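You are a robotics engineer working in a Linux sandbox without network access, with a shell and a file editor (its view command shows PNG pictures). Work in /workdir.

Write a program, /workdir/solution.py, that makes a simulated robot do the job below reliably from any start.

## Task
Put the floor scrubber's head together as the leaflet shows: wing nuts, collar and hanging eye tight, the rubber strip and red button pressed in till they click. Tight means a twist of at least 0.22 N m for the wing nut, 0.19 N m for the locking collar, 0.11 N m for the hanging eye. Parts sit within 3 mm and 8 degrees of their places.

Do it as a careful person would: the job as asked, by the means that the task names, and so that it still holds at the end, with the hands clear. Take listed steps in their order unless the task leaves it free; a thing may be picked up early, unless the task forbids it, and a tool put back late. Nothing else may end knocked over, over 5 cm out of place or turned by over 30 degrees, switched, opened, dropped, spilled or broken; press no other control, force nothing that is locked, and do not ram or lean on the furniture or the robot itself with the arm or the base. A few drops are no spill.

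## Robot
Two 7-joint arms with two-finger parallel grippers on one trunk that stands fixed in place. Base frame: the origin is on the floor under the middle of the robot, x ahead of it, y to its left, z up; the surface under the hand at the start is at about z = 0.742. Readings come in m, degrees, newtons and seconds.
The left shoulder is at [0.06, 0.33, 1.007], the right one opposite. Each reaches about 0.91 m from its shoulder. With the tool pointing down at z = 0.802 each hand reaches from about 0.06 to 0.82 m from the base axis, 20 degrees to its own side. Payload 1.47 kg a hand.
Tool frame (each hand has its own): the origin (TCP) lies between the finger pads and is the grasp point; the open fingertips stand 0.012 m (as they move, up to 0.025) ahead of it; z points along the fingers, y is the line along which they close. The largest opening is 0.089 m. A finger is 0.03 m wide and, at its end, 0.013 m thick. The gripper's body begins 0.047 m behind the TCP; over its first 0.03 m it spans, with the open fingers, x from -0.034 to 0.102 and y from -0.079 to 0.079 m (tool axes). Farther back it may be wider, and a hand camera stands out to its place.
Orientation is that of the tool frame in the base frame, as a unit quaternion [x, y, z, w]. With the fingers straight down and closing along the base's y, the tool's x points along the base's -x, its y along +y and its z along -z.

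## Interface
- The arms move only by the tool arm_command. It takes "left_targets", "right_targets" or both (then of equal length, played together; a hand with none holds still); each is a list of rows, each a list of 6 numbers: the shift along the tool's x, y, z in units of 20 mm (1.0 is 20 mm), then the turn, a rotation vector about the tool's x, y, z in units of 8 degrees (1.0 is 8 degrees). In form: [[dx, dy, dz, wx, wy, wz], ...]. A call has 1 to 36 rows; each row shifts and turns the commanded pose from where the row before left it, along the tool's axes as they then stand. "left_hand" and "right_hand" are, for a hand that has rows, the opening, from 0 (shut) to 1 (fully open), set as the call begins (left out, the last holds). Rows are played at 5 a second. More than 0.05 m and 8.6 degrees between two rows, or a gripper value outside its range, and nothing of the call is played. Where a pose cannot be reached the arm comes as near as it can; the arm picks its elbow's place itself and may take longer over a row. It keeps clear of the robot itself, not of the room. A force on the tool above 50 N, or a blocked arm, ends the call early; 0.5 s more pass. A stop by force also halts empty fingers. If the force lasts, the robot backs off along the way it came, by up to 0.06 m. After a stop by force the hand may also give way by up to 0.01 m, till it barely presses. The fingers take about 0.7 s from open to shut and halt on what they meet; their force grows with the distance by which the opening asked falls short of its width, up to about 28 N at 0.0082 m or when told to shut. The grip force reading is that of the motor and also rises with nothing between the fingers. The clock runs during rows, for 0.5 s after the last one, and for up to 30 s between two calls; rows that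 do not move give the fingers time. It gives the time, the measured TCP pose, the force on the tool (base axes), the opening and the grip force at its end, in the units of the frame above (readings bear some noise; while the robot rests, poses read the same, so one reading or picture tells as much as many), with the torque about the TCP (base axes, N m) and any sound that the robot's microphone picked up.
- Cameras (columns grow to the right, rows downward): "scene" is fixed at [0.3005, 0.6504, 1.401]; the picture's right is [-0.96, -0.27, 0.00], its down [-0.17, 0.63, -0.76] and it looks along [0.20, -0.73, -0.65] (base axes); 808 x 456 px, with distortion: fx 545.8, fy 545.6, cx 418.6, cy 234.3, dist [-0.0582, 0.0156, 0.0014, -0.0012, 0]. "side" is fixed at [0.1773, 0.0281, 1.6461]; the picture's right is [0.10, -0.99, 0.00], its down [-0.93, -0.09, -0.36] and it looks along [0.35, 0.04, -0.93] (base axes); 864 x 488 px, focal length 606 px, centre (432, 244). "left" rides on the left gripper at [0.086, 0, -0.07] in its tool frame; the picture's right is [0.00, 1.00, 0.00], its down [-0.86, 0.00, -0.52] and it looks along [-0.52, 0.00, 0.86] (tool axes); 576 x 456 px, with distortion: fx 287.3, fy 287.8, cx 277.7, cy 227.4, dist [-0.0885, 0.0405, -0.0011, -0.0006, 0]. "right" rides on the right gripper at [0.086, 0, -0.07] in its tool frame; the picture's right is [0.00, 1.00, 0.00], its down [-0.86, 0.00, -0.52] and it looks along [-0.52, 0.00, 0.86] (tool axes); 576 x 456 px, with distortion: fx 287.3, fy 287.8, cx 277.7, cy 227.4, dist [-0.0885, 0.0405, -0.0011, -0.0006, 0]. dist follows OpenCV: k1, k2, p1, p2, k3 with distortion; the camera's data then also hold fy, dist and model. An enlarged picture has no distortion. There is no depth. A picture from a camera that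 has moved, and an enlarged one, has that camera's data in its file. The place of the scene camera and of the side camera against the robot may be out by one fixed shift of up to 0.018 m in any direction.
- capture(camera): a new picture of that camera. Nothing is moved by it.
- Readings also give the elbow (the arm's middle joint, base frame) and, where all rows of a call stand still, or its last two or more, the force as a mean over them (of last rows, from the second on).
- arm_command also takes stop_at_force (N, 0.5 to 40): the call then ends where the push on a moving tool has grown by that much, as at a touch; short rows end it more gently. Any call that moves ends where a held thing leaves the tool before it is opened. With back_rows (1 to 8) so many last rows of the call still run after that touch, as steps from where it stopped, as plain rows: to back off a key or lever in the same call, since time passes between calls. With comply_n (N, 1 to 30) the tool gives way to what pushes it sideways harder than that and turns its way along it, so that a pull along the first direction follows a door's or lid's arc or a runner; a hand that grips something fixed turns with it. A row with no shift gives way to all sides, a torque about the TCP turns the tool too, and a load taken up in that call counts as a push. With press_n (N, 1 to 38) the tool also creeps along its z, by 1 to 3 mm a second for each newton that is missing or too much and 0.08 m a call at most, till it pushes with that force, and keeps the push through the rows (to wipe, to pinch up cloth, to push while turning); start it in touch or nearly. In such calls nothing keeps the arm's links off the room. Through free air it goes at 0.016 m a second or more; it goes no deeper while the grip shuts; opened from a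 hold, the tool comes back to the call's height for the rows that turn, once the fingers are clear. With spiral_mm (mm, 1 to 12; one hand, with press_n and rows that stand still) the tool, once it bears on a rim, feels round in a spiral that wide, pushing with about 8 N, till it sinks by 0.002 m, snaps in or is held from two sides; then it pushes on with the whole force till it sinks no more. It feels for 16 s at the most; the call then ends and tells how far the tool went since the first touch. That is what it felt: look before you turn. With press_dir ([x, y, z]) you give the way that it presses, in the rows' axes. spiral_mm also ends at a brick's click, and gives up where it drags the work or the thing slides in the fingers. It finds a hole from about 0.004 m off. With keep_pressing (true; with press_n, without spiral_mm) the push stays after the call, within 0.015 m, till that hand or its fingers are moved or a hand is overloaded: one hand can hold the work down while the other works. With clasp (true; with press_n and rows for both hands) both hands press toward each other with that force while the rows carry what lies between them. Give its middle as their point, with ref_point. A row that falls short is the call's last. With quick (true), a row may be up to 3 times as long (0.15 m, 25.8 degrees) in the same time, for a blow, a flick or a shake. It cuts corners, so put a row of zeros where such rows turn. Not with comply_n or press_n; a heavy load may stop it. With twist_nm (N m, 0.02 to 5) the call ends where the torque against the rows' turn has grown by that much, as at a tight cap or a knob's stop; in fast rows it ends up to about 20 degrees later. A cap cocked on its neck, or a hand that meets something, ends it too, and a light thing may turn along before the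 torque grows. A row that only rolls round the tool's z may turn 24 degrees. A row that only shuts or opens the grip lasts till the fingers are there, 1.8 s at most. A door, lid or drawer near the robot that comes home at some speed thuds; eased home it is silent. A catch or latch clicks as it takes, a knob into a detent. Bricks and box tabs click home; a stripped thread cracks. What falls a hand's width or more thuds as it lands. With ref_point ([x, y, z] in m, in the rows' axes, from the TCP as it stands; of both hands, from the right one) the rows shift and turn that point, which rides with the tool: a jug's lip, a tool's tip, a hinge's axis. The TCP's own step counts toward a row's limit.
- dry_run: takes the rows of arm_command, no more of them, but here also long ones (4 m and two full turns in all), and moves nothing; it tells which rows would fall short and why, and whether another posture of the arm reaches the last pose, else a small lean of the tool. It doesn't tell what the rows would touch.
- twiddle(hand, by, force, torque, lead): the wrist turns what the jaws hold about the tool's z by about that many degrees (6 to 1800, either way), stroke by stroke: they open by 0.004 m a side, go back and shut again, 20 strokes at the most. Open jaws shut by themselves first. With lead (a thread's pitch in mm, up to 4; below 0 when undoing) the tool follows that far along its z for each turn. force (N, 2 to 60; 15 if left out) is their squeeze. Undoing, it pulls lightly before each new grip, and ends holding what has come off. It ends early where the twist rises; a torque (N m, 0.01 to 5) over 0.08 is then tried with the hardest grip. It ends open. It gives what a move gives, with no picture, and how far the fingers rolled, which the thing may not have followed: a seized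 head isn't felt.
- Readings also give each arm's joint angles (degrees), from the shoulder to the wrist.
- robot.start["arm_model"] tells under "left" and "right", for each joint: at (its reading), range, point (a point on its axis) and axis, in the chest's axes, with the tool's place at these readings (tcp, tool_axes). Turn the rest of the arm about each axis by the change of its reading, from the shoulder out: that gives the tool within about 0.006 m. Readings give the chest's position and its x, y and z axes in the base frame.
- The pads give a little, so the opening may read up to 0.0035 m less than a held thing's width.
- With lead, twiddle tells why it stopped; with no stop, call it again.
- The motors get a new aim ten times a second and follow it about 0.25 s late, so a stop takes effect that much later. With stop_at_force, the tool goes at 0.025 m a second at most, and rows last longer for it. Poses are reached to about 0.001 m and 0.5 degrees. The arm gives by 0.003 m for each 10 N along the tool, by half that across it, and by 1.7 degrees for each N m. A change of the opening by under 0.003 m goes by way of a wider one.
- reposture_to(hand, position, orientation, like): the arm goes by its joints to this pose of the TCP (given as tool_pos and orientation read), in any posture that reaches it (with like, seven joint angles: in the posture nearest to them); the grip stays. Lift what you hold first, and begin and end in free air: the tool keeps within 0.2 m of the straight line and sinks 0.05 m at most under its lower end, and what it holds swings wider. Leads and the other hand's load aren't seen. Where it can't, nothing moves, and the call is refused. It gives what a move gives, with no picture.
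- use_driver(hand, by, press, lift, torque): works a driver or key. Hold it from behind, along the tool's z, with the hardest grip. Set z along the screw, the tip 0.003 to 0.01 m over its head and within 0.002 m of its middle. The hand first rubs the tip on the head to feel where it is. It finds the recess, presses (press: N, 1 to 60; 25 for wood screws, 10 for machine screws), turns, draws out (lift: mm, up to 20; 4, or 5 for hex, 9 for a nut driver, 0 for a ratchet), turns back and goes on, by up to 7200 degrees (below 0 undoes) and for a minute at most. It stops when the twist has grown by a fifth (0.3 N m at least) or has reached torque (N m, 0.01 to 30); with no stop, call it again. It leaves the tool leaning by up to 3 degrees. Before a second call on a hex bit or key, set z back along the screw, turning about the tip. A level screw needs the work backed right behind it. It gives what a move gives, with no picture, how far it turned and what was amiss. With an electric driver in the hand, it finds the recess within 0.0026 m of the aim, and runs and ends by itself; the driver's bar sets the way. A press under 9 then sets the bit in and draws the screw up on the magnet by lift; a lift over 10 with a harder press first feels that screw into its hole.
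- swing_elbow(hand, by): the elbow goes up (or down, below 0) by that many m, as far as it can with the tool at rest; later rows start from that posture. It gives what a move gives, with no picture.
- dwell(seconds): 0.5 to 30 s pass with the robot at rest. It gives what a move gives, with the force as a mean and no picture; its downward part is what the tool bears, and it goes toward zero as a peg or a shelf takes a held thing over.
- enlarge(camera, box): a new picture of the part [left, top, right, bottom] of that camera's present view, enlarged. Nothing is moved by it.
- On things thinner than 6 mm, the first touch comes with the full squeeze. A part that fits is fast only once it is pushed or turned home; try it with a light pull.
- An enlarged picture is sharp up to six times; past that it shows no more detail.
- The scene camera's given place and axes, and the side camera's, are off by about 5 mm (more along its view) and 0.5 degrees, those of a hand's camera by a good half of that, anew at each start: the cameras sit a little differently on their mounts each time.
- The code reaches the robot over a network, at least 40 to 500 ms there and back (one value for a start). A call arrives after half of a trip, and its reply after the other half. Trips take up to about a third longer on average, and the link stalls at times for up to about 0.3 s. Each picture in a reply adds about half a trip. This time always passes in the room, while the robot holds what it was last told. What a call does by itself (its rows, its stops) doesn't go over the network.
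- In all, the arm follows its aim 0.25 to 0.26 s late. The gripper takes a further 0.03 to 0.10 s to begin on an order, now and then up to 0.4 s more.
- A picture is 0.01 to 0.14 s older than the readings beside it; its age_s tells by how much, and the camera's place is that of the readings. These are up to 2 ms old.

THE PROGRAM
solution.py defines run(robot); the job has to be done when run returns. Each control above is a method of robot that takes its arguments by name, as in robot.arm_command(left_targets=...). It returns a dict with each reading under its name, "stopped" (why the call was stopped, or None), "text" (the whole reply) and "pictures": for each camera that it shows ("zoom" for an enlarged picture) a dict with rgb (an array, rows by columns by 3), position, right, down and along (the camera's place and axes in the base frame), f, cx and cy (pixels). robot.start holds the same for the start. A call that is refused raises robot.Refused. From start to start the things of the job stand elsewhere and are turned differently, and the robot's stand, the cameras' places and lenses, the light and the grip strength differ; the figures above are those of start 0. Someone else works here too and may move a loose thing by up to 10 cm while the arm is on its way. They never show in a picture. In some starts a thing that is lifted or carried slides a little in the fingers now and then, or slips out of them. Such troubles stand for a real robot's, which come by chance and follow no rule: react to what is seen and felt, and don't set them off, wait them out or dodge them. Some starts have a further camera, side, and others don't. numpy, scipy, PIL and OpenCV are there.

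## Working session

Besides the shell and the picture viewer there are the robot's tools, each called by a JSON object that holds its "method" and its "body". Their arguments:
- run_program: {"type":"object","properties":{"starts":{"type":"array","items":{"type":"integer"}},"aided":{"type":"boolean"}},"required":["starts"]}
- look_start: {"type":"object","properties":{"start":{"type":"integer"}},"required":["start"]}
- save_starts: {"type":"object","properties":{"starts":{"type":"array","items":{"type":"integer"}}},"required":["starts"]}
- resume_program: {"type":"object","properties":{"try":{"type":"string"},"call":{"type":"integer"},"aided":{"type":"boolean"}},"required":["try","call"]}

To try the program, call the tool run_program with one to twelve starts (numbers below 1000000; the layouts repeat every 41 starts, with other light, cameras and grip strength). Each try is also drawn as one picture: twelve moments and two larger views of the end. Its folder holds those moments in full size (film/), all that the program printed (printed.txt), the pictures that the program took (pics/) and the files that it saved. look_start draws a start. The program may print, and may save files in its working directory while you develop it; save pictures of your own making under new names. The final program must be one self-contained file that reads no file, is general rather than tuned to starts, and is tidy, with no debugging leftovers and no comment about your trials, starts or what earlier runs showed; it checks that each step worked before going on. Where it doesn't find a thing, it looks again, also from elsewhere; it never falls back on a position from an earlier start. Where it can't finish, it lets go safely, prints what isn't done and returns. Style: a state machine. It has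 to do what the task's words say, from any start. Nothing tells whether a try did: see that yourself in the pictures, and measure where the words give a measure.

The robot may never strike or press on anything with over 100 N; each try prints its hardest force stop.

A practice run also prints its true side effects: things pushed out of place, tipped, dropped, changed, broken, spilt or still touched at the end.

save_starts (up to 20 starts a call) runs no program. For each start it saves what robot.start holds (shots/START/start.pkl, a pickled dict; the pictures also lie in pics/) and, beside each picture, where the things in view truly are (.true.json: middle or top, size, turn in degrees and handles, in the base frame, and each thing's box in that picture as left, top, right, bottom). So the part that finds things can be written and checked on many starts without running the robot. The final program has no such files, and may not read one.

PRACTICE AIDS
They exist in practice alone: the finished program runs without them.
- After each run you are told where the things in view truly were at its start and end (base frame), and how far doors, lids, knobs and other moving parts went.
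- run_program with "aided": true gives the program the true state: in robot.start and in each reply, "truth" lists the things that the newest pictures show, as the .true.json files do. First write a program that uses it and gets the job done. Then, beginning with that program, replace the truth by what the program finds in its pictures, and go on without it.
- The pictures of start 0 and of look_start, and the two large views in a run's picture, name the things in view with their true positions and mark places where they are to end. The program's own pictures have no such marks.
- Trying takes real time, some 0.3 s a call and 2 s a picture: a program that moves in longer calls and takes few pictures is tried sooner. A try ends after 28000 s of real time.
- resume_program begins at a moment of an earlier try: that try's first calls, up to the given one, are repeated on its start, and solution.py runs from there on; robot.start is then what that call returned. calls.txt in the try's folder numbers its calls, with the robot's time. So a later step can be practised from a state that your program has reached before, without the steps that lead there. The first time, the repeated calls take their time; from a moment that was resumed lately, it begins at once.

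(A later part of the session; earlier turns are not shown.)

```bash
cd /workdir; cat src/p60_plan.py; cat src/p40_arm.py
```

```text
# ---------------------------------------------------------------- choosing how to do things

HOVER, BACKSTROKE_LIFT = 0.035, 0.006
NUDGE, NUDGE_GAP = 0.025, 0.005

# `start` is the turn of the part about its axis under which the grasp holds, and an outward tilt of the hand.
Carry = namedtuple('Carry', 'cost arm grasp start goal')
# A part's end pose, poses through which it passes, and the side on which it leads into a seat (None if it is no seat).
Goal = namedtuple('Goal', 'pose passes side')
Screwing = namedtuple('Screwing', 'cost worker holder hold opening axis last_spin')


def lifted(tool, height):
    """The tool raised along its pads, so that the fingers slide off what lies between them."""
    closing = tool.R[:, 1]
    return tool.shifted(height * unit(Z - closing[2] * closing))


def easiest(arm, room, grasp, choices):
    """Of (cost, label, frames of the tool) the one with the least strain and crowding, as (cost, label)."""
    costs = [cost + max(arm.strain(tool, HOVER) + 8 * abs(tool.R[2, 1]) for tool in tools) for cost, _, tools in choices]
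    least, dots = (np.inf, None), hand_dots(round(grasp.width, 3), round(grasp.opening, 3))
    for k in np.argsort(costs):
        _, label, tools = choices[k]
        if costs[k] >= least[0] - 0.2:
            break
        cost = costs[k] + max(room.crowding(arm.reaching(tool, dots)) for tool in tools)
        least = min(least, (cost, label), key=lambda option: option[0])
    return least


def seat_goals(part):
    """The ways in which the part can go into its seat, in the block's frame."""
    seats = [part.seat.spun(yaw) for yaw in part.seatings]
    deep = Pose((part.enough - 1 * MM) * Z)
    if part.shape is STRIP:
        return [Goal(seat, [seat @ deep, seat @ strip_by_corner(side, 4, 0, -1, STRIP_PITCH, STRIP_ROLL)], side)
                for seat in seats for side in (1, -1)]
    return [Goal(seat, [seat @ deep], 0) for seat in seats]


def picking_frame(arm, lying, grasp, start):
    """The tool's frame for a grasp. On a part that lies a little rolled on its side, the fingers close level and lower."""
    yaw, tilt = start
    pose = lying.spun(yaw)
    tool, point = pose @ grasp.tool, pose(grasp.point)
    closing = tool.R[:, 1]
    if abs(pose.axis[2]) < 0.5 and abs(closing[2]) < 0.27:
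        tool = tool.turned(swing(closing, unit(closing * [1, 1, 0])), point).shifted(-0.2 * grasp.width * abs(closing[2]) * Z)
    return tool.turned(swing(-Z, arm.leaning(point, tilt)), point) if tilt else tool


def carries(world, lying, part, choice, turns, goals, frame, placings):
    """Ways of taking a part that lies so to one of the goals in a frame, with a choice of grasps; easiest first.

    `placings` keeps what has been worked out about these goals.
    """
    room, ready = Room(world.boxes(without=part)), []
    starts = list(itertools.product(turns, (0, 4) if turns is HALF_TURNS else (0,)))
    for grasp, arm in itertools.product(choice, world.arms):
        while ready and ready[0][0] + ready[0][-1].grasp.cost < 2 * grasp.cost + 2:
            yield heapq.heappop(ready)[-1]
        if placings.get((arm, grasp), (0,))[0] == np.inf:
            continue
        picking, start = easiest(arm, room, grasp, [(start[1] / 2, start, [picking_frame(arm, lying, grasp, start)])
                                                    for start in starts])
        if picking == np.inf:
            continue
        if (arm, grasp) not in placings:
            placings[arm, grasp] = easiest(arm, room, grasp, [(0, goal, [frame @ pose @ grasp.tool for pose in goal.passes])
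                                                              for goal in goals])
        placing, goal = placings[arm, grasp]
        cost = grasp.cost + picking + placing
        if cost < np.inf:
            heapq.heappush(ready, (cost, id(grasp), arm.side, Carry(cost, arm, grasp, start, goal)))
    while ready:
        yield heapq.heappop(ready)[-1]


def carries_to_seat(world, part, lying=None, placings=None):
    return carries(world, lying or part.lying, part, part.grasps, part.alike, seat_goals(part), world.block,
                   {} if placings is None else placings)


def stopovers(world, part):
    """Poses on free patches of the board in which the part could be set down, the most upright first."""
    room = Room(world.boxes(without=part)[len(GROUND):])
    spots = [world.board((x, y, 0)) for x in (-0.075, -0.055, -0.035, 0.0) for y in np.arange(-0.2, 0.21, 0.02)]
    freedom = [min(room.gaps([spot + 5 * MM * Z]).min() - part.shape.radius, 0.03) - 0.03 * abs(spot[1]) - 0.1 * spot[0]
               for spot in spots]
    chosen = []
    for k in np.argsort(freedom)[::-1]:
        if len(chosen) < 3 and all(np.linalg.norm(spots[k] - spot) > 0.05 for spot in chosen):
            chosen.append(spots[k])
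    now = angle(part.lying.axis, Z)
    tilts = [way for way, _ in part.kind.ways if way < now + 25 and (way or now < 45 or part.shape is not EYE)]
    poses = [resting(part.shape, turn(Z, yaw) @ turn(X, tilt), BOARD_LEVEL).shifted(spot * [1, 1, 0])
             for tilt in tilts for spot in chosen for yaw in (-90, -45, -135)[:1 if part.kind.round and not tilt else 3]]
    return [pose for pose in poses if room.gaps(pose(part.shape.dots)).min() > 4 * MM]


def detours(world, part):
    """Ways of taking the part to a stopover: to those from which it can reach its seat first, then to any other."""
    from_above, onward, others = grasps_from_above(part), {}, []

    def ways_to(pose):
        drop = 4 * MM * (angle(pose.axis, Z) > 45)
        goals = [Goal(pose.spun(yaw), [pose.spun(yaw).shifted(drop * Z)], None) for yaw in part.alike]
        ways = [carry for choice, turns in ((part.grasps, part.alike), (from_above, [0]))
                for carry in itertools.islice(carries(world, part.lying, part, choice, turns, goals, Pose(), {}), 2)]
        return sorted(ways, key=lambda carry: carry.cost)

    for pose in stopovers(world, part):
        if next(carries_to_seat(world, part, pose, onward), None):
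            yield from ways_to(pose)
        else:
            others.append(pose)
    for pose in others:
        yield from ways_to(pose)


def nudges(world, part):
    """Ways of sliding a loose part inward to more room with shut fingers: (cost, arm, start, shift), easiest first."""
    boxes, hand = world.boxes(without=part), hand_dots(0.0)
    room, things, itself = Room(boxes), Room(boxes[len(GROUND):]), Room(moved(part.shape.boxes, part.lying, NUDGE_GAP))
    middle, dots = part.lying(part.shape.centre), part.lying(part.shape.corners)
    foot, options = dots[:, 2].min(), []
    for yaw, level in itertools.product(range(0, 360, 20), (TABLE_LEVEL, BOARD_LEVEL) if foot < BOARD_LEVEL + 0.02 else ()):
        way = turn(Z, yaw)[:, 0]
        before, after = (np.abs(world.board.inv(middle + share * NUDGE * way)[:2]) for share in (0, 1))
        ends = [np.maximum(dots + share * NUDGE * way, [-1, -1, level]) for share in (0.6, 1)]
        if np.any(after > np.maximum(before + 3 * MM, [0.085, 0.2])) or room.gaps(np.concatenate(ends)).min() == 0:
            continue
        cramped = max(0.02 - things.gaps(ends[1]).min(), 0) / (3 * MM) + max(level - foot, 0) / MM + 30 * after[1]
        for arm, quarter, lean in itertools.product(world.arms, range(0, 360, 90), (0, 10)):
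            start = Pose(middle, swing(-Z, arm.leaning(middle, lean)) @ turn(Z, yaw + quarter) @ DOWNWARD)
            start = start.shifted((level + 1.2 * MM - start(hand)[:, 2].min()) * Z)
            cost = cramped + arm.strain(start, HOVER) + lean / 3
            if cost < np.inf:
                start = start.shifted(-way * (part.shape.radius + 0.04))
                while itself.gaps(start(hand) + 2 * MM * way).min() > 0 and (middle - start.p) @ way > 0:
                    start = start.shifted(2 * MM * way)
                shift = (NUDGE + NUDGE_GAP) * way
                cost += max(room.crowding(start(hand) + share * shift) for share in (0, 0.5, 1))
                options.append((cost + arm.strain(start.shifted(shift), HOVER), arm, start, shift))
    return sorted((option for option in options if option[0] < np.inf), key=lambda option: option[0])


def elbow_room(world, part):
    """A place for the block a little further from the part, and the cost of taking the part to its seat then."""
    away = -np.sign(world.block.inv(part.lying(part.shape.centre))[1]) * world.block.R[:, 1]
    trial = copy.copy(world)
    trial.block = world.block.shifted(0.02 * away)
    dots = trial.block(BLOCK.dots[BLOCK.dots[:, 2] < 0])
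    if Room(world.boxes(block=False)[len(GROUND):]).gaps(dots).min() < 4 * MM:
        return None, np.inf
    carry = next(carries_to_seat(trial, part), None)
    return trial.block, carry.cost if carry else np.inf


def holds(world, arm):
    """How the arm can steady the block by the end on its own side: (cost, frame on the block, opening), easiest first."""
    end = Pose().spun(0 if arm.sign * world.block.R[1, 0] > 0 else 180)
    room, options = Room(world.boxes(block=False) + world.assembly_boxes()), []
    for x, (lean, spin) in itertools.product((122, 130, 112), [(57, 0), (50, 0), (43, 0), (36, 0), (28, 0), (28, 180)]):
        ways = []
        for z, opening in itertools.product((-2, 5, 11), (0.072, 0.066)):
            hold = end @ Pose((x * MM, 0, z * MM), turn(Y, lean) @ DOWNWARD).spun(spin)
            tool = world.block @ hold
            cost = arm.strain(tool, HOVER) + abs(x - 122) / 10 + (z + 2) / 5 + abs(lean - 43) / 10 + (opening < 0.07)
            ways.append((cost + room.crowding(arm.reaching(tool, hand_dots(opening))), hold, opening))
        options.append(min(ways, key=lambda way: way[0]))
    return sorted((option for option in options if option[0] < np.inf), key=lambda option: option[0])


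def turning_frame(arm, part, foot, spin, axis):
    """The tool with its fingertips on the axis of a threaded part whose foot is at that point."""
    return arm.frame(foot + part.thread.tips * MM * Z - fingertip(part.thread.width * MM) * axis, spin, axis)


def screwings(world, part):
    """Ways of turning a part by half turns with one hand while the other steadies the block, easiest first."""
    foot, opened = world.seat(part)(part.home * Z), hand_dots(part.thread.opening * MM)
    dots = np.r_[hand_dots(part.thread.width * MM), opened - BACKSTROKE_LIFT * Z]
    room, spins, options = Room(world.boxes(without=part)), np.arange(-145, 146, 10), []
    for worker, holder in (world.arms, world.arms[::-1]):
        helps = [way for way in holds(world, holder)[:9] if np.linalg.norm(way[1].p - part.seat.p) > 0.1]
        for lean in (0, 3, 6, 9, 12) if helps else ():
            axis = worker.leaning(foot, lean)
            tools = [turning_frame(worker, part, foot, spin, axis) for spin in spins]
            costs = [worker.strain(tool, HOVER) + room.crowding(tool(dots)) for tool in tools]
            descents = [room.crowding(tool(opened)) for tool in tools[18:]]
            for holding, hold, opening in helps:
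                hand = Room(moved(hand_boxes(0.058), world.block @ hold, 5 * MM))
                beside = [cost + hand.crowding(tool(dots)) if cost < np.inf else cost for cost, tool in zip(costs, tools)]
                strokes = sliding_window_view(beside, 19).max(1) + descents
                options.append(Screwing(holding + strokes.min() + lean / 2, worker, holder, hold, opening, axis,
                                        spins[strokes.argmin()]))
    return sorted((option for option in options if option.cost < np.inf), key=lambda option: option.cost)


def pressings(world, part, point):
    """Frames in which shut fingers can press on a point of a seated part, easiest first."""
    spot, options = (world.block @ part.seated)(point), []
    room = Room(world.boxes(without=part))
    for arm, spin, lean in itertools.product(world.arms, range(-135, 136, 15), (0, 8, 16, 24)):
        axis = arm.leaning(spot, lean)
        tool = arm.frame(spot - fingertip(0) * axis, spin, axis)
        cost = arm.strain(tool, HOVER) + lean / 4 + 3 * np.linalg.norm(spot - arm.aim.p)
        if cost < np.inf:
            options.append((cost + room.crowding(arm.reaching(tool, hand_dots(0.0)) - 2 * MM * Z), arm, tool))
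    return sorted((option for option in options if option[0] < np.inf), key=lambda option: option[0])


def viewpoint(world, arms, points, without=None, seen=(), distance=0.07, spins=range(-135, 136, 15)):
    """The arm and frame from which the points show best, from another side than from the places in `seen`."""
    middle, options = points.mean(0), []
    for arm, spin, lean, further in itertools.product(arms, spins, (0, 15, 30), (0, 0.03, 0.06)):
        R = arm.frame(middle, spin, arm.leaning(middle, lean)).R
        tool = Pose(middle - R @ [0.012, 0, distance + further], R)
        sight = tool(arm.mount.p) - middle
        cost = (arm.strain(tool) + lean / 15 + further / 0.02 + max(0, angle(sight, Z) - 38) / 6
                + abs(spin - arm.spin(arm.aim)) / 120 + 3 * np.linalg.norm(tool.p - arm.aim.p)
                + sum(max(0, 42 - angle(sight, eye - middle)) / 4 for eye in seen))
        options.append((cost, arm, tool))
    room, solids, least = Room(world.boxes()), world.solids(without), (np.inf, None, None)
    for cost, arm, tool in sorted(options, key=lambda option: option[0]):
        if cost >= least[0]:
            break
        if room.gaps(arm.reaching(tool, arm.dots(LOOKING_OPENING))).min() > 15 * MM:
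            eye = tool(arm.mount.p)
            hidden = np.any([shape.hides(pose.inv(eye), pose.inv(points)) for shape, pose in solids], axis=0)
            least = min(least, (cost + 12 * hidden.mean(), arm, tool), key=lambda option: option[0])
    if least[0] == np.inf:
        raise Setback('no hand can get a close view', lost=True)
    return least[1:]


def clear_way(world, arm, goal, opening=None, without=None):
    """Frames that lead up, across and down to the goal, as low as keeps the hand clear of everything."""
    if not world.board:
        return arm.route(goal)
    room, dots = world.room(arm, without), np.r_[arm.dots(), arm.dots(opening)]
    needed = min(15 * MM, *(0.7 * room.gaps(arm.reaching(end, dots)).min() for end in (arm.aim, goal)))
    far = np.linalg.norm((goal.p - arm.aim.p)[:2]) > 0.03

    def rise(end, level, within_reach):
        height = max(level - end.p[2], 0)
        return [within_reach(end.shifted(h * Z)) for h in np.linspace(0, height, int(height / HOVER) + 2)[1:]]

    gaps = sorted({needed, min(needed, 6 * MM), min(needed, 2.5 * MM)}, reverse=True)
    levels = np.arange(0.85 if far else 0.8, 1.15, 0.02)
    for gap, means, level in itertools.product(gaps, (arm.drawn_in, arm.leant_out), levels):
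        frames = arm.route(*rise(arm.aim, level, means), *rise(goal, level, means)[::-1], goal)
        steps = (a.towards(b, share) for a, b in zip((arm.aim, *frames), frames)
                 for share in np.linspace(0, 1, len(rows_between(a, b, 0.015)) + 1)[1:])
< truncated lines 259-293 >
...list()
            for i in range(count)]


class Arm:
    """One arm with its gripper and hand camera.

    Its `spin` is the tool's turn about its own axis, 0 with the camera on the side away from the shoulder.
    The last joint cannot pass a spin of 180 degrees. Rows start from the commanded pose, which no reading gives
    exactly: `aim` is the estimate of it and `doubt` that estimate's covariance.
    """

    def __init__(self, robot, side, readings):
        self.robot, self.side, self.readings = robot, side, readings
        self.sign = 1 if side == 'left' else -1
        chest = Pose(readings['chest position'], np.transpose(readings['chest axes']))
        self.shoulder = chest(readings['arm_model'][side]['point'][0])
        self.aim, self.doubt = self.pose, SCATTER
        self.lens = readings['pictures'][side]
        axes = np.transpose([self.lens['right'], self.lens['down'], self.lens['along']])
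        self.parking = self.frame(np.array([0.56, self.sign * 0.52, HIGH_UP]), 0)
        self.mount = self.pose.inv @ Pose(self.lens['position'], Rotation.from_matrix(axes).as_matrix())
        self.wood = np.array([0.14, 0.19])
        self.load, self.unreached = None, []
        self.clicked = self.squeezing = False

    def read(self, name):
        return np.array(self.readings[f'{self.side}_{name}'], float)

    @property
    def pose(self):
        return Pose(self.read('tool_pos'), Rotation.from_quat(self.read('orientation')).as_matrix())

    @property
    def width(self):
        return float(self.read('gripper_width'))

    @property
    def drift(self):
        """How far the upper arm has twisted out of its best posture, in degrees."""
        return abs(self.read('joint angles')[2])

    # ---- what the arm can reach

    def outward(self, point):
        return unit((point - self.shoulder) * [1, 1, 0])

    def leaning(self, point, degrees):
        """The tool's axis when it leans outward, which lengthens the reach."""
        return unit(self.outward(point) * np.tan(np.radians(degrees)) - Z)

    def frame(self, point, spin, axis=-Z):
        return Pose(point, swing(-Z, axis) @ turn(Z, heading(point - self.shoulder) + spin + 180) @ DOWNWARD)

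    def spin(self, tool):
        return wrap(heading(swing(tool.axis, -Z) @ tool.R[:, 0]) - heading(tool.p - self.shoulder))

    def wrist(self, tool):
        """The way from the shoulder to the wrist."""
        return tool.p - WRIST_BACK * tool.axis - WRIST_ASIDE * swing(-Z, tool.axis) @ self.outward(tool.p) - self.shoulder

    def forearm(self, tool, swivel):
        """The frame of the forearm's end when the elbow has swung outward by so many degrees."""
        ahead = upright = swing(-Z, tool.axis) @ self.outward(tool.p)
        for _ in range(3):
            wrist = tool.p - WRIST_BACK * tool.axis - WRIST_ASIDE * ahead
            length, way = np.linalg.norm(wrist - self.shoulder), unit(wrist - self.shoulder)
            up = turn(way, -self.sign * swivel) @ unit(Z - way[2] * way)
            bend = np.arccos(min((length ** 2 + FOREARM ** 2 - UPPER_ARM ** 2) / (2 * length * FOREARM), 1)) + FOREARM_CRANK
            along = way * np.cos(bend) - up * np.sin(bend)
            ahead = unit(along - (along @ tool.axis) * tool.axis + 0.15 * upright)
        hinge = np.cross(ahead, tool.axis)
        along = unit(along - (along @ hinge) * hinge)
        return Pose(wrist, np.transpose([np.cross(hinge, along), hinge, along]))

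    def reaching(self, tool, dots):
        """Where these points of the hand are at a frame; if that leans far, with all the room that the forearm may take."""
        swivels = (0, 25, 50) if -tool.axis[2] < np.cos(np.radians(22)) else ()
        return np.vstack([tool(dots), *(self.forearm(tool, swivel)(FOREARM_DOTS * [1, self.sign, 1]) for swivel in swivels)])

    def strain(self, tool, lift=0.0, slack=0.0):
        """How awkward the frame is for the arm, also when lifted; infinite if it is out of reach."""
        if -tool.axis[2] < np.cos(np.radians(LEAN_LIMIT + slack * 1500)):
            return np.inf
        wrist, spin = self.wrist(tool), abs(self.spin(tool))
        stretch = max(np.linalg.norm(wrist), np.linalg.norm(wrist + lift * Z))
        if stretch > ARM_LENGTH + slack or spin > SPIN_LIMIT + slack * 1500:
            return np.inf
        misses = sum(np.all(np.less(tool.gap(frame), (0.05, 25))) for frame in self.unreached)
        return 3 * (1 + tool.axis[2]) + max(0, spin - 100) / 25 + max(0, stretch - 0.6) * 60 + 5 * misses

    def drawn_in(self, tool):
        """The frame, shifted towards the shoulder until the arm is long enough for it."""
        while np.linalg.norm(self.wrist(tool)) > ARM_LENGTH:
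            tool = tool.shifted(-0.005 * self.outward(tool.p))
        return tool

    def leant_out(self, tool):
        """The frame, leaning outward until the arm is long enough for it, as far as that helps."""
        for _ in range(12):
            if np.linalg.norm(self.wrist(tool)) > ARM_LENGTH:
                tool = tool.turned(swing(-Z, self.leaning(tool.p, 1.5)))
        return self.drawn_in(tool)

    def route(self, *goals):
        """Frames that lead through the goals without winding the last joint up."""
        start, frames = self.aim, []
        joint = self.sign * self.read('joint angles')[6]
        first = joint + wrap(self.spin(start) - joint)
        for goal in goals:
            last = self.spin(goal)
            count = int(max(abs(last - first), angle(start.axis, goal.axis)) // 45) + 1
            frames += [self.frame(start.p + (goal.p - start.p) * s, first + (last - first) * s,
                                  unit(start.axis + (goal.axis - start.axis) * s))
                       for s in np.arange(1, count) / count] + [goal]
            start, first = goal, last
        return frames

    def can_follow(self, *goals):
        frames = self.route(*goals)
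        rows = [row for a, b in zip((self.aim, *frames), frames) for row in rows_between(a, b, 1.0, 90)]
        return 'fall short' not in self.robot.dry_run(**{f'{self.side}_targets': rows})['text']

    # ---- moving

    def call(self, control, **arguments):
        reply = getattr(self.robot, control)(**arguments)
        self.readings.update(reply)
        sounds = ''.join(line for line in reply['text'].split('\n') if 'heard' in line)
        self.clicked |= 'snap' in sounds or 'click' in sounds
        return reply

    def play(self, rows, opening=None, **options):
        """Plays rows, in as many calls as it takes; gives the reason why they were stopped, or None."""
        if opening is not None:
            options[f'{self.side}_hand'] = float(np.clip(opening / FULL_OPENING, 0, 1))
            self.squeezing = opening == 0
        for first in range(0, len(rows), 36):
            some = rows[first:first + 36]
            reply = self.call('arm_command', **{f'{self.side}_targets': some}, **options)
            if reply['stopped'] or 'out of reach' in reply['text']:
                self.aim, self.doubt = self.pose, SCATTER
                return reply['stopped']
            self.track(some)
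        return None

    def track(self, rows):
        """Carries the aim along the rows, and corrects it by the reading if the hand has come to rest freely."""
        start, lever = self.aim, np.eye(6)
        for row in rows:
            self.aim = self.aim @ Pose().nudged(np.multiply(row, np.repeat([0.02, np.radians(8)], 3)))
        lever[:3, 3:] = np.cross(self.aim.p - start.p, np.eye(3))
        self.doubt = lever @ self.doubt @ lever.T + 0.2 * SCATTER
        bound = self.squeezing and not self.load and self.width > 1.5 * MM
        if rows[-1] is STILL and len(rows) > 1 and not bound and np.linalg.norm(self.read('ft_force')) < 3:
            miss = self.aim.step_to(self.pose)
            self.doubt = self.doubt + np.outer(miss, miss) * (np.linalg.norm(miss[:3]) > FAR_OFF)
            gain = self.doubt @ np.linalg.inv(self.doubt + SCATTER)
            self.aim, self.doubt = self.aim.nudged(gain @ miss), self.doubt - gain @ self.doubt

    def move(self, *goals, step=0.035, twist=8.0, rest=1, opening=None, **options):
        """Goes straight through the given frames of the tool, by at most `step` m and `twist` degrees a row."""
        rows = [row for a, b in zip((self.aim, *goals), goals) for row in rows_between(a, b, step, twist)]
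        return self.play(rows + [STILL] * rest, opening, **options)

    def go(self, *goals, **options):
        """Moves through free air."""
        allowed = 5 * MM + 0.015 * self.aim.gap(goals[-1])[0]
        for way in (goals, goals[-1:]):
            stopped = self.move(*way, **options)
            self.mind_load()
            if stopped:
                raise Setback(f'the {self.side} hand was {stopped}', lost=True)
            distance, degrees = self.pose.gap(goals[-1])
            if distance < allowed and degrees < 4:
                return
            if distance > 0.03:
                break
        self.unreached.append(goals[-1])
        raise Setback(f'the {self.side} hand fell short')

    def straighten(self, tool):
        """Goes by the joints to a frame high up, with the elbow over the line from the shoulder to the hand."""
        like = [-self.sign * heading(tool.p - self.shoulder), 10, 0, 100, 0, 70, self.sign * self.spin(tool)]
        try:
            self.call('reposture_to', hand=self.side, position=tool.p.tolist(),
                      orientation=Rotation.from_matrix(tool.R).as_quat().tolist(), like=np.round(like, 1).tolist())
        except self.robot.Refused:
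            self.call('swing_elbow', hand=self.side, by=0.2)
        self.aim, self.doubt = self.pose, SCATTER

    def feel(self, goal, force, step=1 * MM):
        """Goes slowly until it touches something; tells whether it did."""
        stopped = self.move(goal, step=step, stop_at_force=force)
        if not stopped and self.pose.gap(goal)[0] > FAR_OFF:
            stopped = self.move(goal, step=step, stop_at_force=force)
        self.mind_load()
        return bool(stopped)

    def mind_load(self):
        if self.load and self.width < 1.5 * MM:
            self.load = None
            raise Setback('the part slipped out of the fingers', lost=True)
        if self.load and abs(self.width - self.load.width) > 4 * MM:
            self.load = self.load._replace(width=self.width)
            raise Setback('the part turned between the fingers', lost=True)

    def grip(self, opening):
        self.play([STILL], opening)
        return self.width

    def roll(self, degrees, pitch, rate, **options):
        """Rolls about the tool's axis, advancing by `pitch` for each full turn."""
        count = max(1, int(np.ceil(abs(degrees) / rate)))
        row = [0, 0, pitch * degrees / 360 / count / 0.02, 0, 0, degrees / count / 8]
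        return self.play([row] * count + [STILL], **options)

    def turn_back(self, lift, goal, opening):
        """Opens, rises to one frame, rolls half a turn back and comes down to the other."""
        rows = (rows_between(self.aim, lift, 0.01) + [STILL] + [[0, 0, 0, 0, 0, -22.5 / 8]] * 8
                + rows_between(lift.spun(-180), goal, 0.01) + [STILL])
        if self.play(rows, opening) or self.pose.gap(goal)[0] > 4 * MM:
            raise Setback('the hand could not turn back')

    def twist(self, readings):
        """The mean torque with which the work resists a clockwise turn."""
        moments = [self.read('moment')]
        for _ in range(readings - 1):
            self.play([STILL])
            moments.append(self.read('moment'))
        return float(np.mean(moments, axis=0)[2])

    def dots(self, opening=None):
        """Points all over the hand and its load, in the tool's frame."""
        hand = hand_dots(round(self.width if opening is None or self.load else opening, 3))
        return np.r_[hand, self.load.pose(self.load.shape.dots)] if self.load else hand

    # ---- looking

    def enlarge(self, ray, share):
        """That share of the hand camera's picture, around a direction given as x / z and y / z."""
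        size = np.array(self.lens['rgb'].shape[1::-1])
        half = size / 2 * np.clip(share, 1 / 6, 1)
        bend = 1 + self.lens['dist'][0] * min(ray @ ray, 2) + self.lens['dist'][1] * min(ray @ ray, 2) ** 2
        middle = np.clip(ray * bend * self.lens['f'] + [self.lens['cx'], self.lens['cy']], half, size - half)
        box = np.r_[middle - half, middle + half].round(2).tolist()
        return self.call('enlarge', camera=self.side, box=box)['pictures']['zoom']

    def view(self, picture):
        view = View(picture, self.pose, self.mount, self.wood)
        view.blind = [(FINGER, view.tool @ finger) for finger in fingers(self.width)]
        return view

    def look(self, point, size):
        """An enlarged view that shows `size` m around a point."""
        q = (self.pose @ self.mount).inv(point)
        depth = max(q[2], 0.03)
        return self.view(self.enlarge(q[:2] / depth, size * self.lens['f'] / depth / len(self.lens['rgb'])))

    def look_over(self, shape, pose, margin):
        """As many enlarged views along a shape as show all of it well."""
        count = int(shape.radius / 0.05) + 1
        return [self.look(pose(shape.centre + shape.radius * ((2 * k + 1) / count - 1) * X), 2 * shape.radius / count + margin)
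                for k in range(count)]

    def scan(self, points, zoom):
        """One view of all the points, pieced together from enlarged pictures and evened out in brightness."""
        q = (self.pose @ self.mount).inv(points)
        rays = q[:, :2] / np.maximum(q[:, 2:], 0.03)
        rays = rays[np.all((rays > [-0.98, -0.8]) & (rays < [1.04, 0.35]), axis=1)]
        tile = 0.97 * np.array(self.lens['rgb'].shape[1::-1]) / self.lens['f'] / zoom
        counts = np.maximum(np.round(np.ptp(rays, axis=0) / tile + 0.3), 1)
        low = np.maximum((rays.min(0) + rays.max(0) - counts * tile) / 2, [-1.0, -0.82])
        places = np.floor((rays - low) / tile)
        f = zoom * self.lens['f']
        whole = np.zeros((*np.round(counts * tile * f).astype(int)[::-1], 3), np.float32)
        for place in np.unique(places[np.all((places >= 0) & (places < counts), axis=1)], axis=0):
            part = self.enlarge(low + (place + 0.5) * tile, 1 / zoom)
            k = f / part['f']
            onto = np.c_[k * np.eye(2), -k * (np.array([part['cx'], part['cy']]) - 0.5) - low * f - 0.5]
            piece, cover = (cv2.warpAffine(image.astype(np.float32), onto, whole.shape[1::-1])
                            for image in (part['rgb'], np.ones(part['rgb'].shape[:2])))
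            shared = (cover > 0.999) & whole.any(2)
            gain = whole[shared].sum(0) / piece[shared].sum(0) if shared.sum() > 300 else 1
            whole[cover > 0.999] = piece[cover > 0.999] * gain
        return self.view({'rgb': whole.clip(0, 255).astype(np.uint8), 'f': f, 'cx': -low[0] * f, 'cy': -low[1] * f})
```

{"method": "run_program", "body": {"starts": [86,111,61,89,57,99,49,50,60,62], "aided": true}}

```text
start 86: the program ran to its end; ended at 1207 s after 653 calls; force stops 0; side effects: none; picture: runs/036_start86/film.png
truly, at the start (base frame, m): scrubber block middle [0.684, 0.034, 0.78], turned 86.0 degrees; socket plate middle [0.598, 0.098, 0.766], turned -91.0 degrees; collet middle [0.662, -0.174, 0.755], turned -177.0 degrees; wing nut middle [0.73, 0.288, 0.754], turned -46.0 degrees; wing nut middle [0.747, -0.107, 0.754], turned -88.0 degrees; locking collar middle [0.588, -0.034, 0.755], turned -36.0 degrees; rubber strip middle [0.76, 0.09, 0.76], turned -90.0 degrees; colour button middle [0.706, -0.15, 0.753], turned 51.0 degrees; hanging eye middle [0.588, -0.153, 0.763], turned 113.0 degrees; rail post middle [0.515, -0.288, 0.827], turned -90.0 degrees; short peg middle [0.425, -0.288, 0.782], turned -90.0 degrees; short peg middle [0.36, -0.288, 0.782], turned -90.0 degrees; rail post middle [0.515, -0.348, 0.827], turned -90.0 degrees; short peg middle [0.425, -0.345, 0.782], turned -90.0 degrees; short peg middle [0.36, -0.345, 0.782], turned -90.0 degrees; new washer middle [0.625, 0.33, 0.757], turned -90.0 degrees
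truly, at the end (base frame, m): scrubber block middle [0.68, 0.033, 0.78], turned 84.0 degrees; socket plate middle [0.687, 0.031, 0.818], turned -96.0 degrees; collet middle [0.687, 0.032, 0.838], turned -135.0 degrees; wing nut middle [0.693, 0.092, 0.811], turned -137.0 degrees; wing nut middle [0.681, -0.028, 0.811], turned -104.0 degrees; locking collar middle [0.687, 0.031, 0.842], turned -34.0 degrees; rubber strip middle [0.659, 0.035, 0.802], turned 84.0 degrees; colour button middle [0.699, 0.149, 0.797], turned 35.0 degrees; hanging eye middle [0.675, -0.085, 0.805], turned 92.0 degrees; cross handle middle [0.662, 0.465, 0.888], turned -90.0 degrees; chrome shroud middle [0.662, 0.465, 0.855], turned -90.0 degrees; brass headgear middle [0.662, 0.465, 0.863], turned -90.0 degrees; rail post middle [0.515, -0.348, 0.827], turned -90.0 degrees; cloth rail middle [0.58, -0.55, 0.759], turned -90.0 degrees; tap stand middle [0.66, 0.465, 0.793], turned -90.0 degrees; plate drainer leaflet middle [0.789, -0.55, 0.873], turned -90.0 degrees
The scrubber head is put together.

start 111: the program ran to its end; ended at 1321 s after 651 calls; force stops 0; side effects: none; picture: runs/036_start111/film.png
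truly, at the start (base frame, m): scrubber block middle [0.643, 0.049, 0.78], turned -94.0 degrees; socket plate middle [0.56, 0.119, 0.766], turned -87.0 degrees; collet middle [0.687, 0.239, 0.755], turned 124.0 degrees; wing nut middle [0.55, 0.24, 0.751], turned 160.0 degrees; wing nut middle [0.549, -0.238, 0.746], turned 34.0 degrees; locking collar middle [0.543, -0.006, 0.755], turned 33.0 degrees; rubber strip middle [0.71, 0.09, 0.76], turned -90.0 degrees; colour button middle [0.59, -0.152, 0.753], turned 167.0 degrees; hanging eye middle [0.64, -0.139, 0.763], turned 36.0 degrees; rail post middle [0.465, -0.288, 0.827], turned -90.0 degrees; rail post middle [0.465, -0.348, 0.827], turned -90.0 degrees; short peg middle [0.375, -0.288, 0.782], turned -90.0 degrees; short peg middle [0.31, -0.288, 0.782], turned -90.0 degrees; short peg middle [0.375, -0.345, 0.782], turned -90.0 degrees; short peg middle [0.31, -0.345, 0.782], turned -90.0 degrees; new washer middle [0.575, 0.33, 0.757], turned -90.0 degrees
truly, at the end (base frame, m): scrubber block middle [0.642, 0.046, 0.78], turned -95.0 degrees; socket plate middle [0.634, 0.046, 0.818], turned -96.0 degrees; collet middle [0.635, 0.047, 0.838], turned -30.0 degrees; wing nut middle [0.64, 0.107, 0.811], turned -42.0 degrees; wing nut middle [0.629, -0.013, 0.811], turned 156.0 degrees; locking collar middle [0.634, 0.046, 0.842], turned -25.0 degrees; rubber strip middle [0.663, 0.044, 0.802], turned 85.0 degrees; colour button middle [0.624, -0.071, 0.797], turned -65.0 degrees; hanging eye middle [0.645, 0.164, 0.805], turned 0.0 degrees; cross handle middle [0.612, 0.465, 0.888], turned -90.0 degrees; chrome shroud middle [0.612, 0.465, 0.855], turned -90.0 degrees; brass headgear middle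 [0.612, 0.465, 0.863], turned -90.0 degrees; tap stand middle [0.61, 0.465, 0.793], turned -90.0 degrees; plate drainer leaflet middle [0.739, -0.55, 0.873], turned -90.0 degrees; cloth rail middle [0.53, -0.55, 0.759], turned -90.0 degrees; rail post middle [0.465, -0.348, 0.827], turned -90.0 degrees
The scrubber head is put together.

start 61: the program ran to its end; ended at 1124 s after 588 calls; force stops 0; side effects: scrub button on the floor; picture: runs/036_start61/film.png
truly, at the start (base frame, m): scrubber block middle [0.696, 0.118, 0.78], turned -89.0 degrees; socket plate middle [0.59, 0.25, 0.766], turned -95.0 degrees; collet middle [0.616, 0.093, 0.755], turned -87.0 degrees; wing nut middle [0.658, 0.289, 0.754], turned -25.0 degrees; wing nut middle [0.663, -0.064, 0.754], turned -18.0 degrees; locking collar middle [0.602, 0.035, 0.755], turned -98.0 degrees; rubber strip middle [0.76, 0.19, 0.76], turned -90.0 degrees; colour button middle [0.563, -0.041, 0.753], turned 114.0 degrees; hanging eye middle [0.593, -0.087, 0.763], turned -163.0 degrees; rail post middle [0.515, -0.188, 0.827], turned -90.0 degrees; short peg middle [0.36, -0.188, 0.782], turned -90.0 degrees; short peg middle [0.425, -0.188, 0.782], turned -90.0 degrees; rail post middle [0.515, -0.248, 0.827], turned -90.0 degrees; short peg middle [0.36, -0.245, 0.782], turned -90.0 degrees; short peg middle [0.425, -0.245, 0.782], turned -90.0 degrees; new washer middle [0.625, 0.43, 0.757], turned -90.0 degrees
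truly, at the end (base frame, m): scrubber block middle [0.696, 0.117, 0.78], turned -90.0 degrees; socket plate middle [0.688, 0.116, 0.818], turned 90.0 degrees; collet middle [0.689, 0.115, 0.838], turned -12.0 degrees; wing nut middle [0.689, 0.177, 0.811], turned -39.0 degrees; wing nut middle [0.689, 0.057, 0.811], turned -95.0 degrees; locking collar middle [0.688, 0.116, 0.842], turned -119.0 degrees; rubber strip middle [0.76, 0.19, 0.76], turned -90.0 degrees; colour button middle [0.78, 0.266, 0.009], turned -95.0 degrees; hanging eye middle [0.578, -0.054, 0.749], turned -128.0 degrees; cross handle middle [0.662, 0.565, 0.888], turned -90.0 degrees; chrome shroud middle [0.662, 0.565, 0.855], turned -90.0 degrees; cloth rail middle [0.58, -0.45, 0.759], turned -90.0 degrees; tap stand middle [0.66, 0.565, 0.793], turned -90.0 degrees; new washer middle [0.625, 0.43, 0.757], turned -90.0 degrees; drainer frame middle [0.425, -0.45, 0.76], turned -90.0 degrees; plate drainer leaflet middle [0.789, -0.45, 0.873], turned -90.0 degrees
hanging eye, insert: the left hand fell short
hanging eye, recover: the left hand fell short
hanging eye, recover: the left hand fell short
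hanging eye, recover: the left hand fell short
hanging eye, recover: the left hand fell short
hanging eye, recover: the left hand fell short
hanging eye, recover: the left hand fell short
hanging eye, recover: the left hand fell short
hanging eye, recover: the left hand fell short
hanging eye, recover: the left hand fell short
Not done: hanging eye, red button, rubber strip

start 89: the program ran to its end; ended at 1370 s after 695 calls; force stops 0; side effects: none; picture: runs/036_start89/film.png
truly, at the start (base frame, m): scrubber block middle [0.601, 0.054, 0.78], turned -90.0 degrees; socket plate middle [0.512, 0.18, 0.766], turned -90.0 degrees; collet middle [0.563, -0.178, 0.753], turned 110.0 degrees; wing nut middle [0.56, 0.335, 0.754], turned 7.0 degrees; wing nut middle [0.533, -0.046, 0.754], turned 33.0 degrees; locking collar middle [0.62, 0.235, 0.755], turned 92.0 degrees; rubber strip middle [0.66, 0.14, 0.76], turned -90.0 degrees; colour button middle [0.518, -0.11, 0.752], turned 7.0 degrees; hanging eye middle [0.459, 0.117, 0.759], turned 35.0 degrees; rail post middle [0.415, -0.238, 0.827], turned -90.0 degrees; rail post middle [0.415, -0.298, 0.827], turned -90.0 degrees; short peg middle [0.325, -0.238, 0.782], turned -90.0 degrees; short peg middle [0.325, -0.295, 0.782], turned -90.0 degrees; short peg middle [0.26, -0.238, 0.782], turned -90.0 degrees; short peg middle [0.26, -0.295, 0.782], turned -90.0 degrees; new washer middle [0.525, 0.38, 0.757], turned -90.0 degrees
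truly, at the end (base frame, m): scrubber block middle [0.597, 0.058, 0.78], turned -90.0 degrees; socket plate middle [0.59, 0.057, 0.818], turned -90.0 degrees; collet middle [0.59, 0.057, 0.838], turned -30.0 degrees; wing nut middle [0.59, 0.118, 0.811], turned 126.0 degrees; wing nut middle [0.59, -0.002, 0.811], turned 50.0 degrees; locking collar middle [0.59, 0.057, 0.842], turned 73.0 degrees; rubber strip middle [0.618, 0.058, 0.802], turned 90.0 degrees; colour button middle [0.59, -0.06, 0.797], turned 17.0 degrees; hanging eye middle [0.59, 0.176, 0.805], turned 5.0 degrees; cross handle middle [0.562, 0.515, 0.888], turned -90.0 degrees; chrome shroud middle [0.562, 0.515, 0.855], turned -90.0 degrees; brass headgear middle [0.562, 0.515, 0.863], turned -90.0 degrees; plate drainer leaflet middle [0.689, -0.5, 0.873], turned -90.0 degrees; tap stand middle [0.56, 0.515, 0.793], turned -90.0 degrees; cloth rail middle [0.48, -0.5, 0.759], turned -90.0 degrees; spare tap leaflet middle [0.786, 0.515, 0.873], turned -90.0 degrees
socket plate, look: it is not where it was seen
The scrubber head is put together.

start 57: the program ran to its end; ended at 1476 s after 666 calls; force stops 0; side effects: none; picture: runs/036_start57/film.png
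truly, at the start (base frame, m): scrubber block middle [0.675, 0.03, 0.78], turned -92.0 degrees; socket plate middle [0.588, 0.111, 0.766], turned 89.0 degrees; collet middle [0.61, -0.013, 0.755], turned -85.0 degrees; wing nut middle [0.639, 0.239, 0.752], turned -31.0 degrees; wing nut middle [0.755, -0.234, 0.75], turned 126.0 degrees; locking collar middle [0.667, -0.171, 0.755], turned 176.0 degrees; rubber strip middle [0.76, 0.09, 0.76], turned -90.0 degrees; colour button middle [0.614, -0.102, 0.753], turned 83.0 degrees; hanging eye middle [0.72, -0.186, 0.763], turned -168.0 degrees; rail post middle [0.515, -0.288, 0.827], turned -90.0 degrees; short peg middle [0.425, -0.288, 0.782], turned -90.0 degrees; short peg middle [0.36, -0.288, 0.782], turned -90.0 degrees; rail post middle [0.515, -0.348, 0.827], turned -90.0 degrees; short peg middle [0.425, -0.345, 0.782], turned -90.0 degrees; short peg middle [0.36, -0.345, 0.782], turned -90.0 degrees; new washer middle [0.625, 0.33, 0.757], turned -90.0 degrees
truly, at the end (base frame, m): scrubber block middle [0.646, 0.028, 0.78], turned -89.0 degrees; socket plate middle [0.638, 0.028, 0.818], turned 91.0 degrees; collet middle [0.639, 0.028, 0.838], turned -179.0 degrees; wing nut middle [0.637, 0.088, 0.811], turned 133.0 degrees; wing nut middle [0.64, -0.032, 0.811], turned 48.0 degrees; locking collar middle [0.638, 0.028, 0.842], turned -125.0 degrees; rubber strip middle [0.667, 0.028, 0.802], turned -89.0 degrees; colour button middle [0.641, -0.09, 0.797], turned -177.0 degrees; hanging eye middle [0.636, 0.146, 0.805], turned 125.0 degrees; cross handle middle [0.662, 0.465, 0.888], turned -90.0 degrees; chrome shroud middle [0.662, 0.465, 0.855], turned -90.0 degrees; brass headgear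 middle [0.662, 0.465, 0.863], turned -90.0 degrees; cloth rail middle [0.58, -0.55, 0.759], turned -90.0 degrees; rail post middle [0.515, -0.348, 0.827], turned -90.0 degrees; tap stand middle [0.66, 0.465, 0.793], turned -90.0 degrees; drainer frame middle [0.425, -0.55, 0.76], turned -90.0 degrees
The scrubber head is put together.

start 99: the program ran to its end; ended at 1242 s after 665 calls; force stops 0; side effects: none; picture: runs/036_start99/film.png
truly, at the start (base frame, m): scrubber block middle [0.656, 0.102, 0.78], turned -91.0 degrees; socket plate middle [0.566, 0.224, 0.766], turned -82.0 degrees; collet middle [0.654, 0.282, 0.755], turned 101.0 degrees; wing nut middle [0.684, 0.4, 0.754], turned -74.0 degrees; wing nut middle [0.674, -0.101, 0.754], turned 31.0 degrees; locking collar middle [0.565, 0.052, 0.755], turned 27.0 degrees; rubber strip middle [0.71, 0.19, 0.76], turned -90.0 degrees; colour button middle [0.518, -0.084, 0.753], turned 121.0 degrees; hanging eye middle [0.511, -0.131, 0.759], turned -93.0 degrees; rail post middle [0.465, -0.188, 0.827], turned -90.0 degrees; short peg middle [0.375, -0.188, 0.782], turned -90.0 degrees; rail post middle [0.465, -0.248, 0.827], turned -90.0 degrees; short peg middle [0.31, -0.188, 0.782], turned -90.0 degrees; short peg middle [0.375, -0.245, 0.782], turned -90.0 degrees; short peg middle [0.31, -0.245, 0.782], turned -90.0 degrees; new washer middle [0.575, 0.43, 0.757], turned -90.0 degrees
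truly, at the end (base frame, m): scrubber block middle [0.638, 0.099, 0.78], turned -91.0 degrees; socket plate middle [0.63, 0.1, 0.818], turned -91.0 degrees; collet middle [0.631, 0.1, 0.838], turned 69.0 degrees; wing nut middle [0.631, 0.159, 0.811], turned 142.0 degrees; wing nut middle [0.63, 0.039, 0.811], turned 97.0 degrees; locking collar middle [0.63, 0.1, 0.842], turned -45.0 degrees; rubber strip middle [0.659, 0.098, 0.802], turned -91.0 degrees; colour button middle [0.629, -0.019, 0.797], turned 124.0 degrees; hanging eye middle [0.632, 0.217, 0.805], turned -179.0 degrees; cross handle middle [0.612, 0.565, 0.888], turned -90.0 degrees; chrome shroud middle [0.612, 0.565, 0.855], turned -90.0 degrees; tap stand middle [0.61, 0.565, 0.793], turned -90.0 degrees; plate drainer leaflet middle [0.739, -0.45, 0.873], turned -90.0 degrees; cloth rail middle [0.53, -0.45, 0.759], turned -90.0 degrees; new washer middle [0.575, 0.43, 0.757], turned -90.0 degrees; drainer frame middle [0.375, -0.45, 0.76], turned -90.0 degrees
The scrubber head is put together.

start 49: the program ran to its end; ended at 1160 s after 625 calls; force stops 0; side effects: none; picture: runs/036_start49/film.png
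truly, at the start (base frame, m): scrubber block middle [0.631, 0.131, 0.78], turned -93.0 degrees; socket plate middle [0.552, 0.267, 0.766], turned 81.0 degrees; collet middle [0.537, 0.139, 0.755], turned -149.0 degrees; wing nut middle [0.628, -0.035, 0.754], turned 30.0 degrees; wing nut middle [0.672, -0.112, 0.754], turned 64.0 degrees; locking collar middle [0.555, 0.009, 0.755], turned 172.0 degrees; rubber strip middle [0.71, 0.19, 0.76], turned -90.0 degrees; colour button middle [0.588, -0.085, 0.753], turned 171.0 degrees; hanging eye middle [0.522, -0.086, 0.748], turned -83.0 degrees; rail post middle [0.465, -0.188, 0.827], turned -90.0 degrees; rail post middle [0.465, -0.248, 0.827], turned -90.0 degrees; short peg middle [0.375, -0.188, 0.782], turned -90.0 degrees; short peg middle [0.375, -0.245, 0.782], turned -90.0 degrees; short peg middle [0.31, -0.188, 0.782], turned -90.0 degrees; short peg middle [0.31, -0.245, 0.782], turned -90.0 degrees; drainer frame middle [0.375, -0.45, 0.76], turned -90.0 degrees
truly, at the end (base frame, m): scrubber block middle [0.629, 0.129, 0.78], turned -93.0 degrees; socket plate middle [0.622, 0.13, 0.818], turned -93.0 degrees; collet middle [0.622, 0.131, 0.838], turned -177.0 degrees; wing nut middle [0.626, 0.19, 0.811], turned -40.0 degrees; wing nut middle [0.619, 0.07, 0.811], turned 90.0 degrees; locking collar middle [0.622, 0.13, 0.842], turned -86.0 degrees; rubber strip middle [0.65, 0.128, 0.802], turned 87.0 degrees; colour button middle [0.615, 0.012, 0.797], turned -106.0 degrees; hanging eye middle [0.629, 0.248, 0.805], turned -10.0 degrees; cross handle middle [0.612, 0.565, 0.888], turned -90.0 degrees; chrome shroud middle [0.612, 0.565, 0.855], turned -90.0 degrees; tap stand middle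 [0.61, 0.565, 0.793], turned -90.0 degrees; plate drainer leaflet middle [0.739, -0.45, 0.873], turned -90.0 degrees; cloth rail middle [0.53, -0.45, 0.759], turned -90.0 degrees; new washer middle [0.575, 0.43, 0.757], turned -90.0 degrees; drainer frame middle [0.375, -0.45, 0.76], turned -90.0 degrees
The scrubber head is put together.

start 50: the program ran to its end; ended at 1299 s after 647 calls; force stops 0; side effects: none; picture: runs/036_start50/film.png
truly, at the start (base frame, m): scrubber block middle [0.59, 0.083, 0.78], turned -84.0 degrees; socket plate middle [0.514, 0.182, 0.766], turned -91.0 degrees; collet middle [0.488, 0.29, 0.753], turned 56.0 degrees; wing nut middle [0.506, 0.058, 0.754], turned 15.0 degrees; wing nut middle [0.592, -0.083, 0.754], turned -13.0 degrees; locking collar middle [0.491, -0.032, 0.755], turned -88.0 degrees; rubber strip middle [0.66, 0.14, 0.76], turned -90.0 degrees; colour button middle [0.594, -0.126, 0.753], turned -136.0 degrees; hanging eye middle [0.478, -0.113, 0.749], turned 94.0 degrees; new washer middle [0.525, 0.38, 0.757], turned -90.0 degrees; rail post middle [0.415, -0.238, 0.827], turned -90.0 degrees; cross handle middle [0.562, 0.515, 0.888], turned -90.0 degrees; chrome shroud middle [0.562, 0.515, 0.855], turned -90.0 degrees; brass headgear middle [0.562, 0.515, 0.863], turned -90.0 degrees; rail post middle [0.415, -0.298, 0.827], turned -90.0 degrees; short peg middle [0.325, -0.238, 0.782], turned -90.0 degrees
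truly, at the end (base frame, m): scrubber block middle [0.588, 0.081, 0.78], turned -85.0 degrees; socket plate middle [0.58, 0.079, 0.818], turned -85.0 degrees; collet middle [0.58, 0.079, 0.838], turned 64.0 degrees; wing nut middle [0.576, 0.14, 0.811], turned 50.0 degrees; wing nut middle [0.586, 0.02, 0.811], turned -75.0 degrees; locking collar middle [0.58, 0.079, 0.842], turned 60.0 degrees; rubber strip middle [0.609, 0.082, 0.802], turned 95.0 degrees; colour button middle [0.59, -0.038, 0.797], turned -132.0 degrees; hanging eye middle [0.572, 0.198, 0.805], turned 4.0 degrees; cross handle middle [0.562, 0.515, 0.888], turned -90.0 degrees; chrome shroud middle [0.562, 0.515, 0.855], turned -90.0 degrees; brass headgear middle [0.562, 0.515, 0.863], turned -90.0 degrees; plate drainer leaflet middle [0.689, -0.5, 0.873], turned -90.0 degrees; tap stand middle [0.56, 0.515, 0.793], turned -90.0 degrees; cloth rail middle [0.48, -0.5, 0.759], turned -90.0 degrees; spare tap leaflet middle [0.786, 0.515, 0.873], turned -90.0 degrees
The scrubber head is put together.

start 60: the program ran to its end; ended at 1318 s after 700 calls; force stops 0; side effects: none; picture: runs/036_start60/film.png
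truly, at the start (base frame, m): scrubber block middle [0.596, -0.033, 0.78], turned -88.0 degrees; socket plate middle [0.592, 0.232, 0.766], turned -6.0 degrees; collet middle [0.546, -0.212, 0.755], turned 5.0 degrees; wing nut middle [0.466, 0.008, 0.754], turned 69.0 degrees; wing nut middle [0.605, -0.242, 0.754], turned 32.0 degrees; locking collar middle [0.517, -0.089, 0.755], turned 33.0 degrees; rubber strip middle [0.66, 0.04, 0.76], turned -90.0 degrees; colour button middle [0.543, 0.138, 0.753], turned 178.0 degrees; hanging eye middle [0.499, -0.195, 0.763], turned 6.0 degrees; rail post middle [0.415, -0.338, 0.827], turned -90.0 degrees; rail post middle [0.415, -0.398, 0.827], turned -90.0 degrees; short peg middle [0.325, -0.338, 0.782], turned -90.0 degrees; short peg middle [0.325, -0.395, 0.782], turned -90.0 degrees; short peg middle [0.26, -0.338, 0.782], turned -90.0 degrees; new washer middle [0.525, 0.28, 0.757], turned -90.0 degrees; short peg middle [0.26, -0.395, 0.782], turned -90.0 degrees
truly, at the end (base frame, m): scrubber block middle [0.596, -0.032, 0.78], turned -89.0 degrees; socket plate middle [0.588, -0.033, 0.818], turned -89.0 degrees; collet middle [0.588, -0.032, 0.838], turned -44.0 degrees; wing nut middle [0.587, 0.027, 0.811], turned -85.0 degrees; wing nut middle [0.59, -0.093, 0.811], turned 95.0 degrees; locking collar middle [0.588, -0.033, 0.842], turned 77.0 degrees; rubber strip middle [0.617, -0.032, 0.802], turned 91.0 degrees; colour button middle [0.592, -0.151, 0.797], turned -60.0 degrees; hanging eye middle [0.586, 0.085, 0.805], turned -5.0 degrees; cross handle middle [0.562, 0.415, 0.888], turned -90.0 degrees; chrome shroud middle [0.562, 0.415, 0.855], turned -90.0 degrees; plate drainer leaflet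 middle [0.689, -0.6, 0.873], turned -90.0 degrees; tap stand middle [0.56, 0.415, 0.793], turned -90.0 degrees; rail post middle [0.415, -0.398, 0.827], turned -90.0 degrees; scrap dish middle [0.545, 0.57, 0.755], turned -90.0 degrees; cloth rail middle [0.48, -0.6, 0.759], turned -90.0 degrees
The scrubber head is put together.

start 62: the program ran to its end; ended at 2197 s after 1014 calls; force stops 0; side effects: none; picture: runs/036_start62/film.png
truly, at the start (base frame, m): scrubber block middle [0.697, 0.134, 0.78], turned -90.0 degrees; socket plate middle [0.614, 0.322, 0.766], turned 81.0 degrees; collet middle [0.625, 0.069, 0.755], turned -44.0 degrees; wing nut middle [0.689, 0.376, 0.754], turned 140.0 degrees; wing nut middle [0.662, -0.047, 0.754], turned -103.0 degrees; locking collar middle [0.739, -0.104, 0.755], turned -77.0 degrees; rubber strip middle [0.76, 0.19, 0.76], turned -90.0 degrees; colour button middle [0.621, 0.145, 0.753], turned 171.0 degrees; hanging eye middle [0.573, -0.086, 0.749], turned 88.0 degrees; rail post middle [0.515, -0.188, 0.827], turned -90.0 degrees; rail post middle [0.515, -0.248, 0.827], turned -90.0 degrees; short peg middle [0.425, -0.188, 0.782], turned -90.0 degrees; short peg middle [0.36, -0.188, 0.782], turned -90.0 degrees; short peg middle [0.425, -0.245, 0.782], turned -90.0 degrees; short peg middle [0.36, -0.245, 0.782], turned -90.0 degrees; new washer middle [0.625, 0.43, 0.757], turned -90.0 degrees
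truly, at the end (base frame, m): scrubber block middle [0.679, 0.122, 0.78], turned -89.0 degrees; socket plate middle [0.672, 0.123, 0.818], turned -89.0 degrees; collet middle [0.671, 0.123, 0.838], turned -30.0 degrees; wing nut middle [0.671, 0.182, 0.811], turned -39.0 degrees; wing nut middle [0.673, 0.062, 0.811], turned -155.0 degrees; locking collar middle [0.672, 0.123, 0.842], turned -38.0 degrees; rubber strip middle [0.7, 0.123, 0.802], turned 91.0 degrees; colour button middle [0.674, 0.004, 0.797], turned 110.0 degrees; hanging eye middle [0.67, 0.24, 0.805], turned -172.0 degrees; cross handle middle [0.662, 0.565, 0.888], turned -90.0 degrees; chrome shroud middle [0.662, 0.565, 0.855], turned -90.0 degrees; brass headgear middle [0.662, 0.565, 0.863], turned -90.0 degrees; cloth rail middle [0.58, -0.45, 0.759], turned -90.0 degrees; tap stand middle [0.66, 0.565, 0.793], turned -90.0 degrees; new washer middle [0.625, 0.43, 0.757], turned -90.0 degrees; drainer frame middle [0.425, -0.45, 0.76], turned -90.0 degrees
collet, look: it is not where it was seen
rubber strip, check: the block is not where it was
rubber strip, check: it does not sit in its seat
rubber strip, look: it is not where it was seen
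rubber strip, look: it is not where it was seen
rubber strip, look: it is not where it was seen
rubber strip, look: it is not where it was seen
rubber strip, check: it is not fully home
The scrubber head is put together.
```

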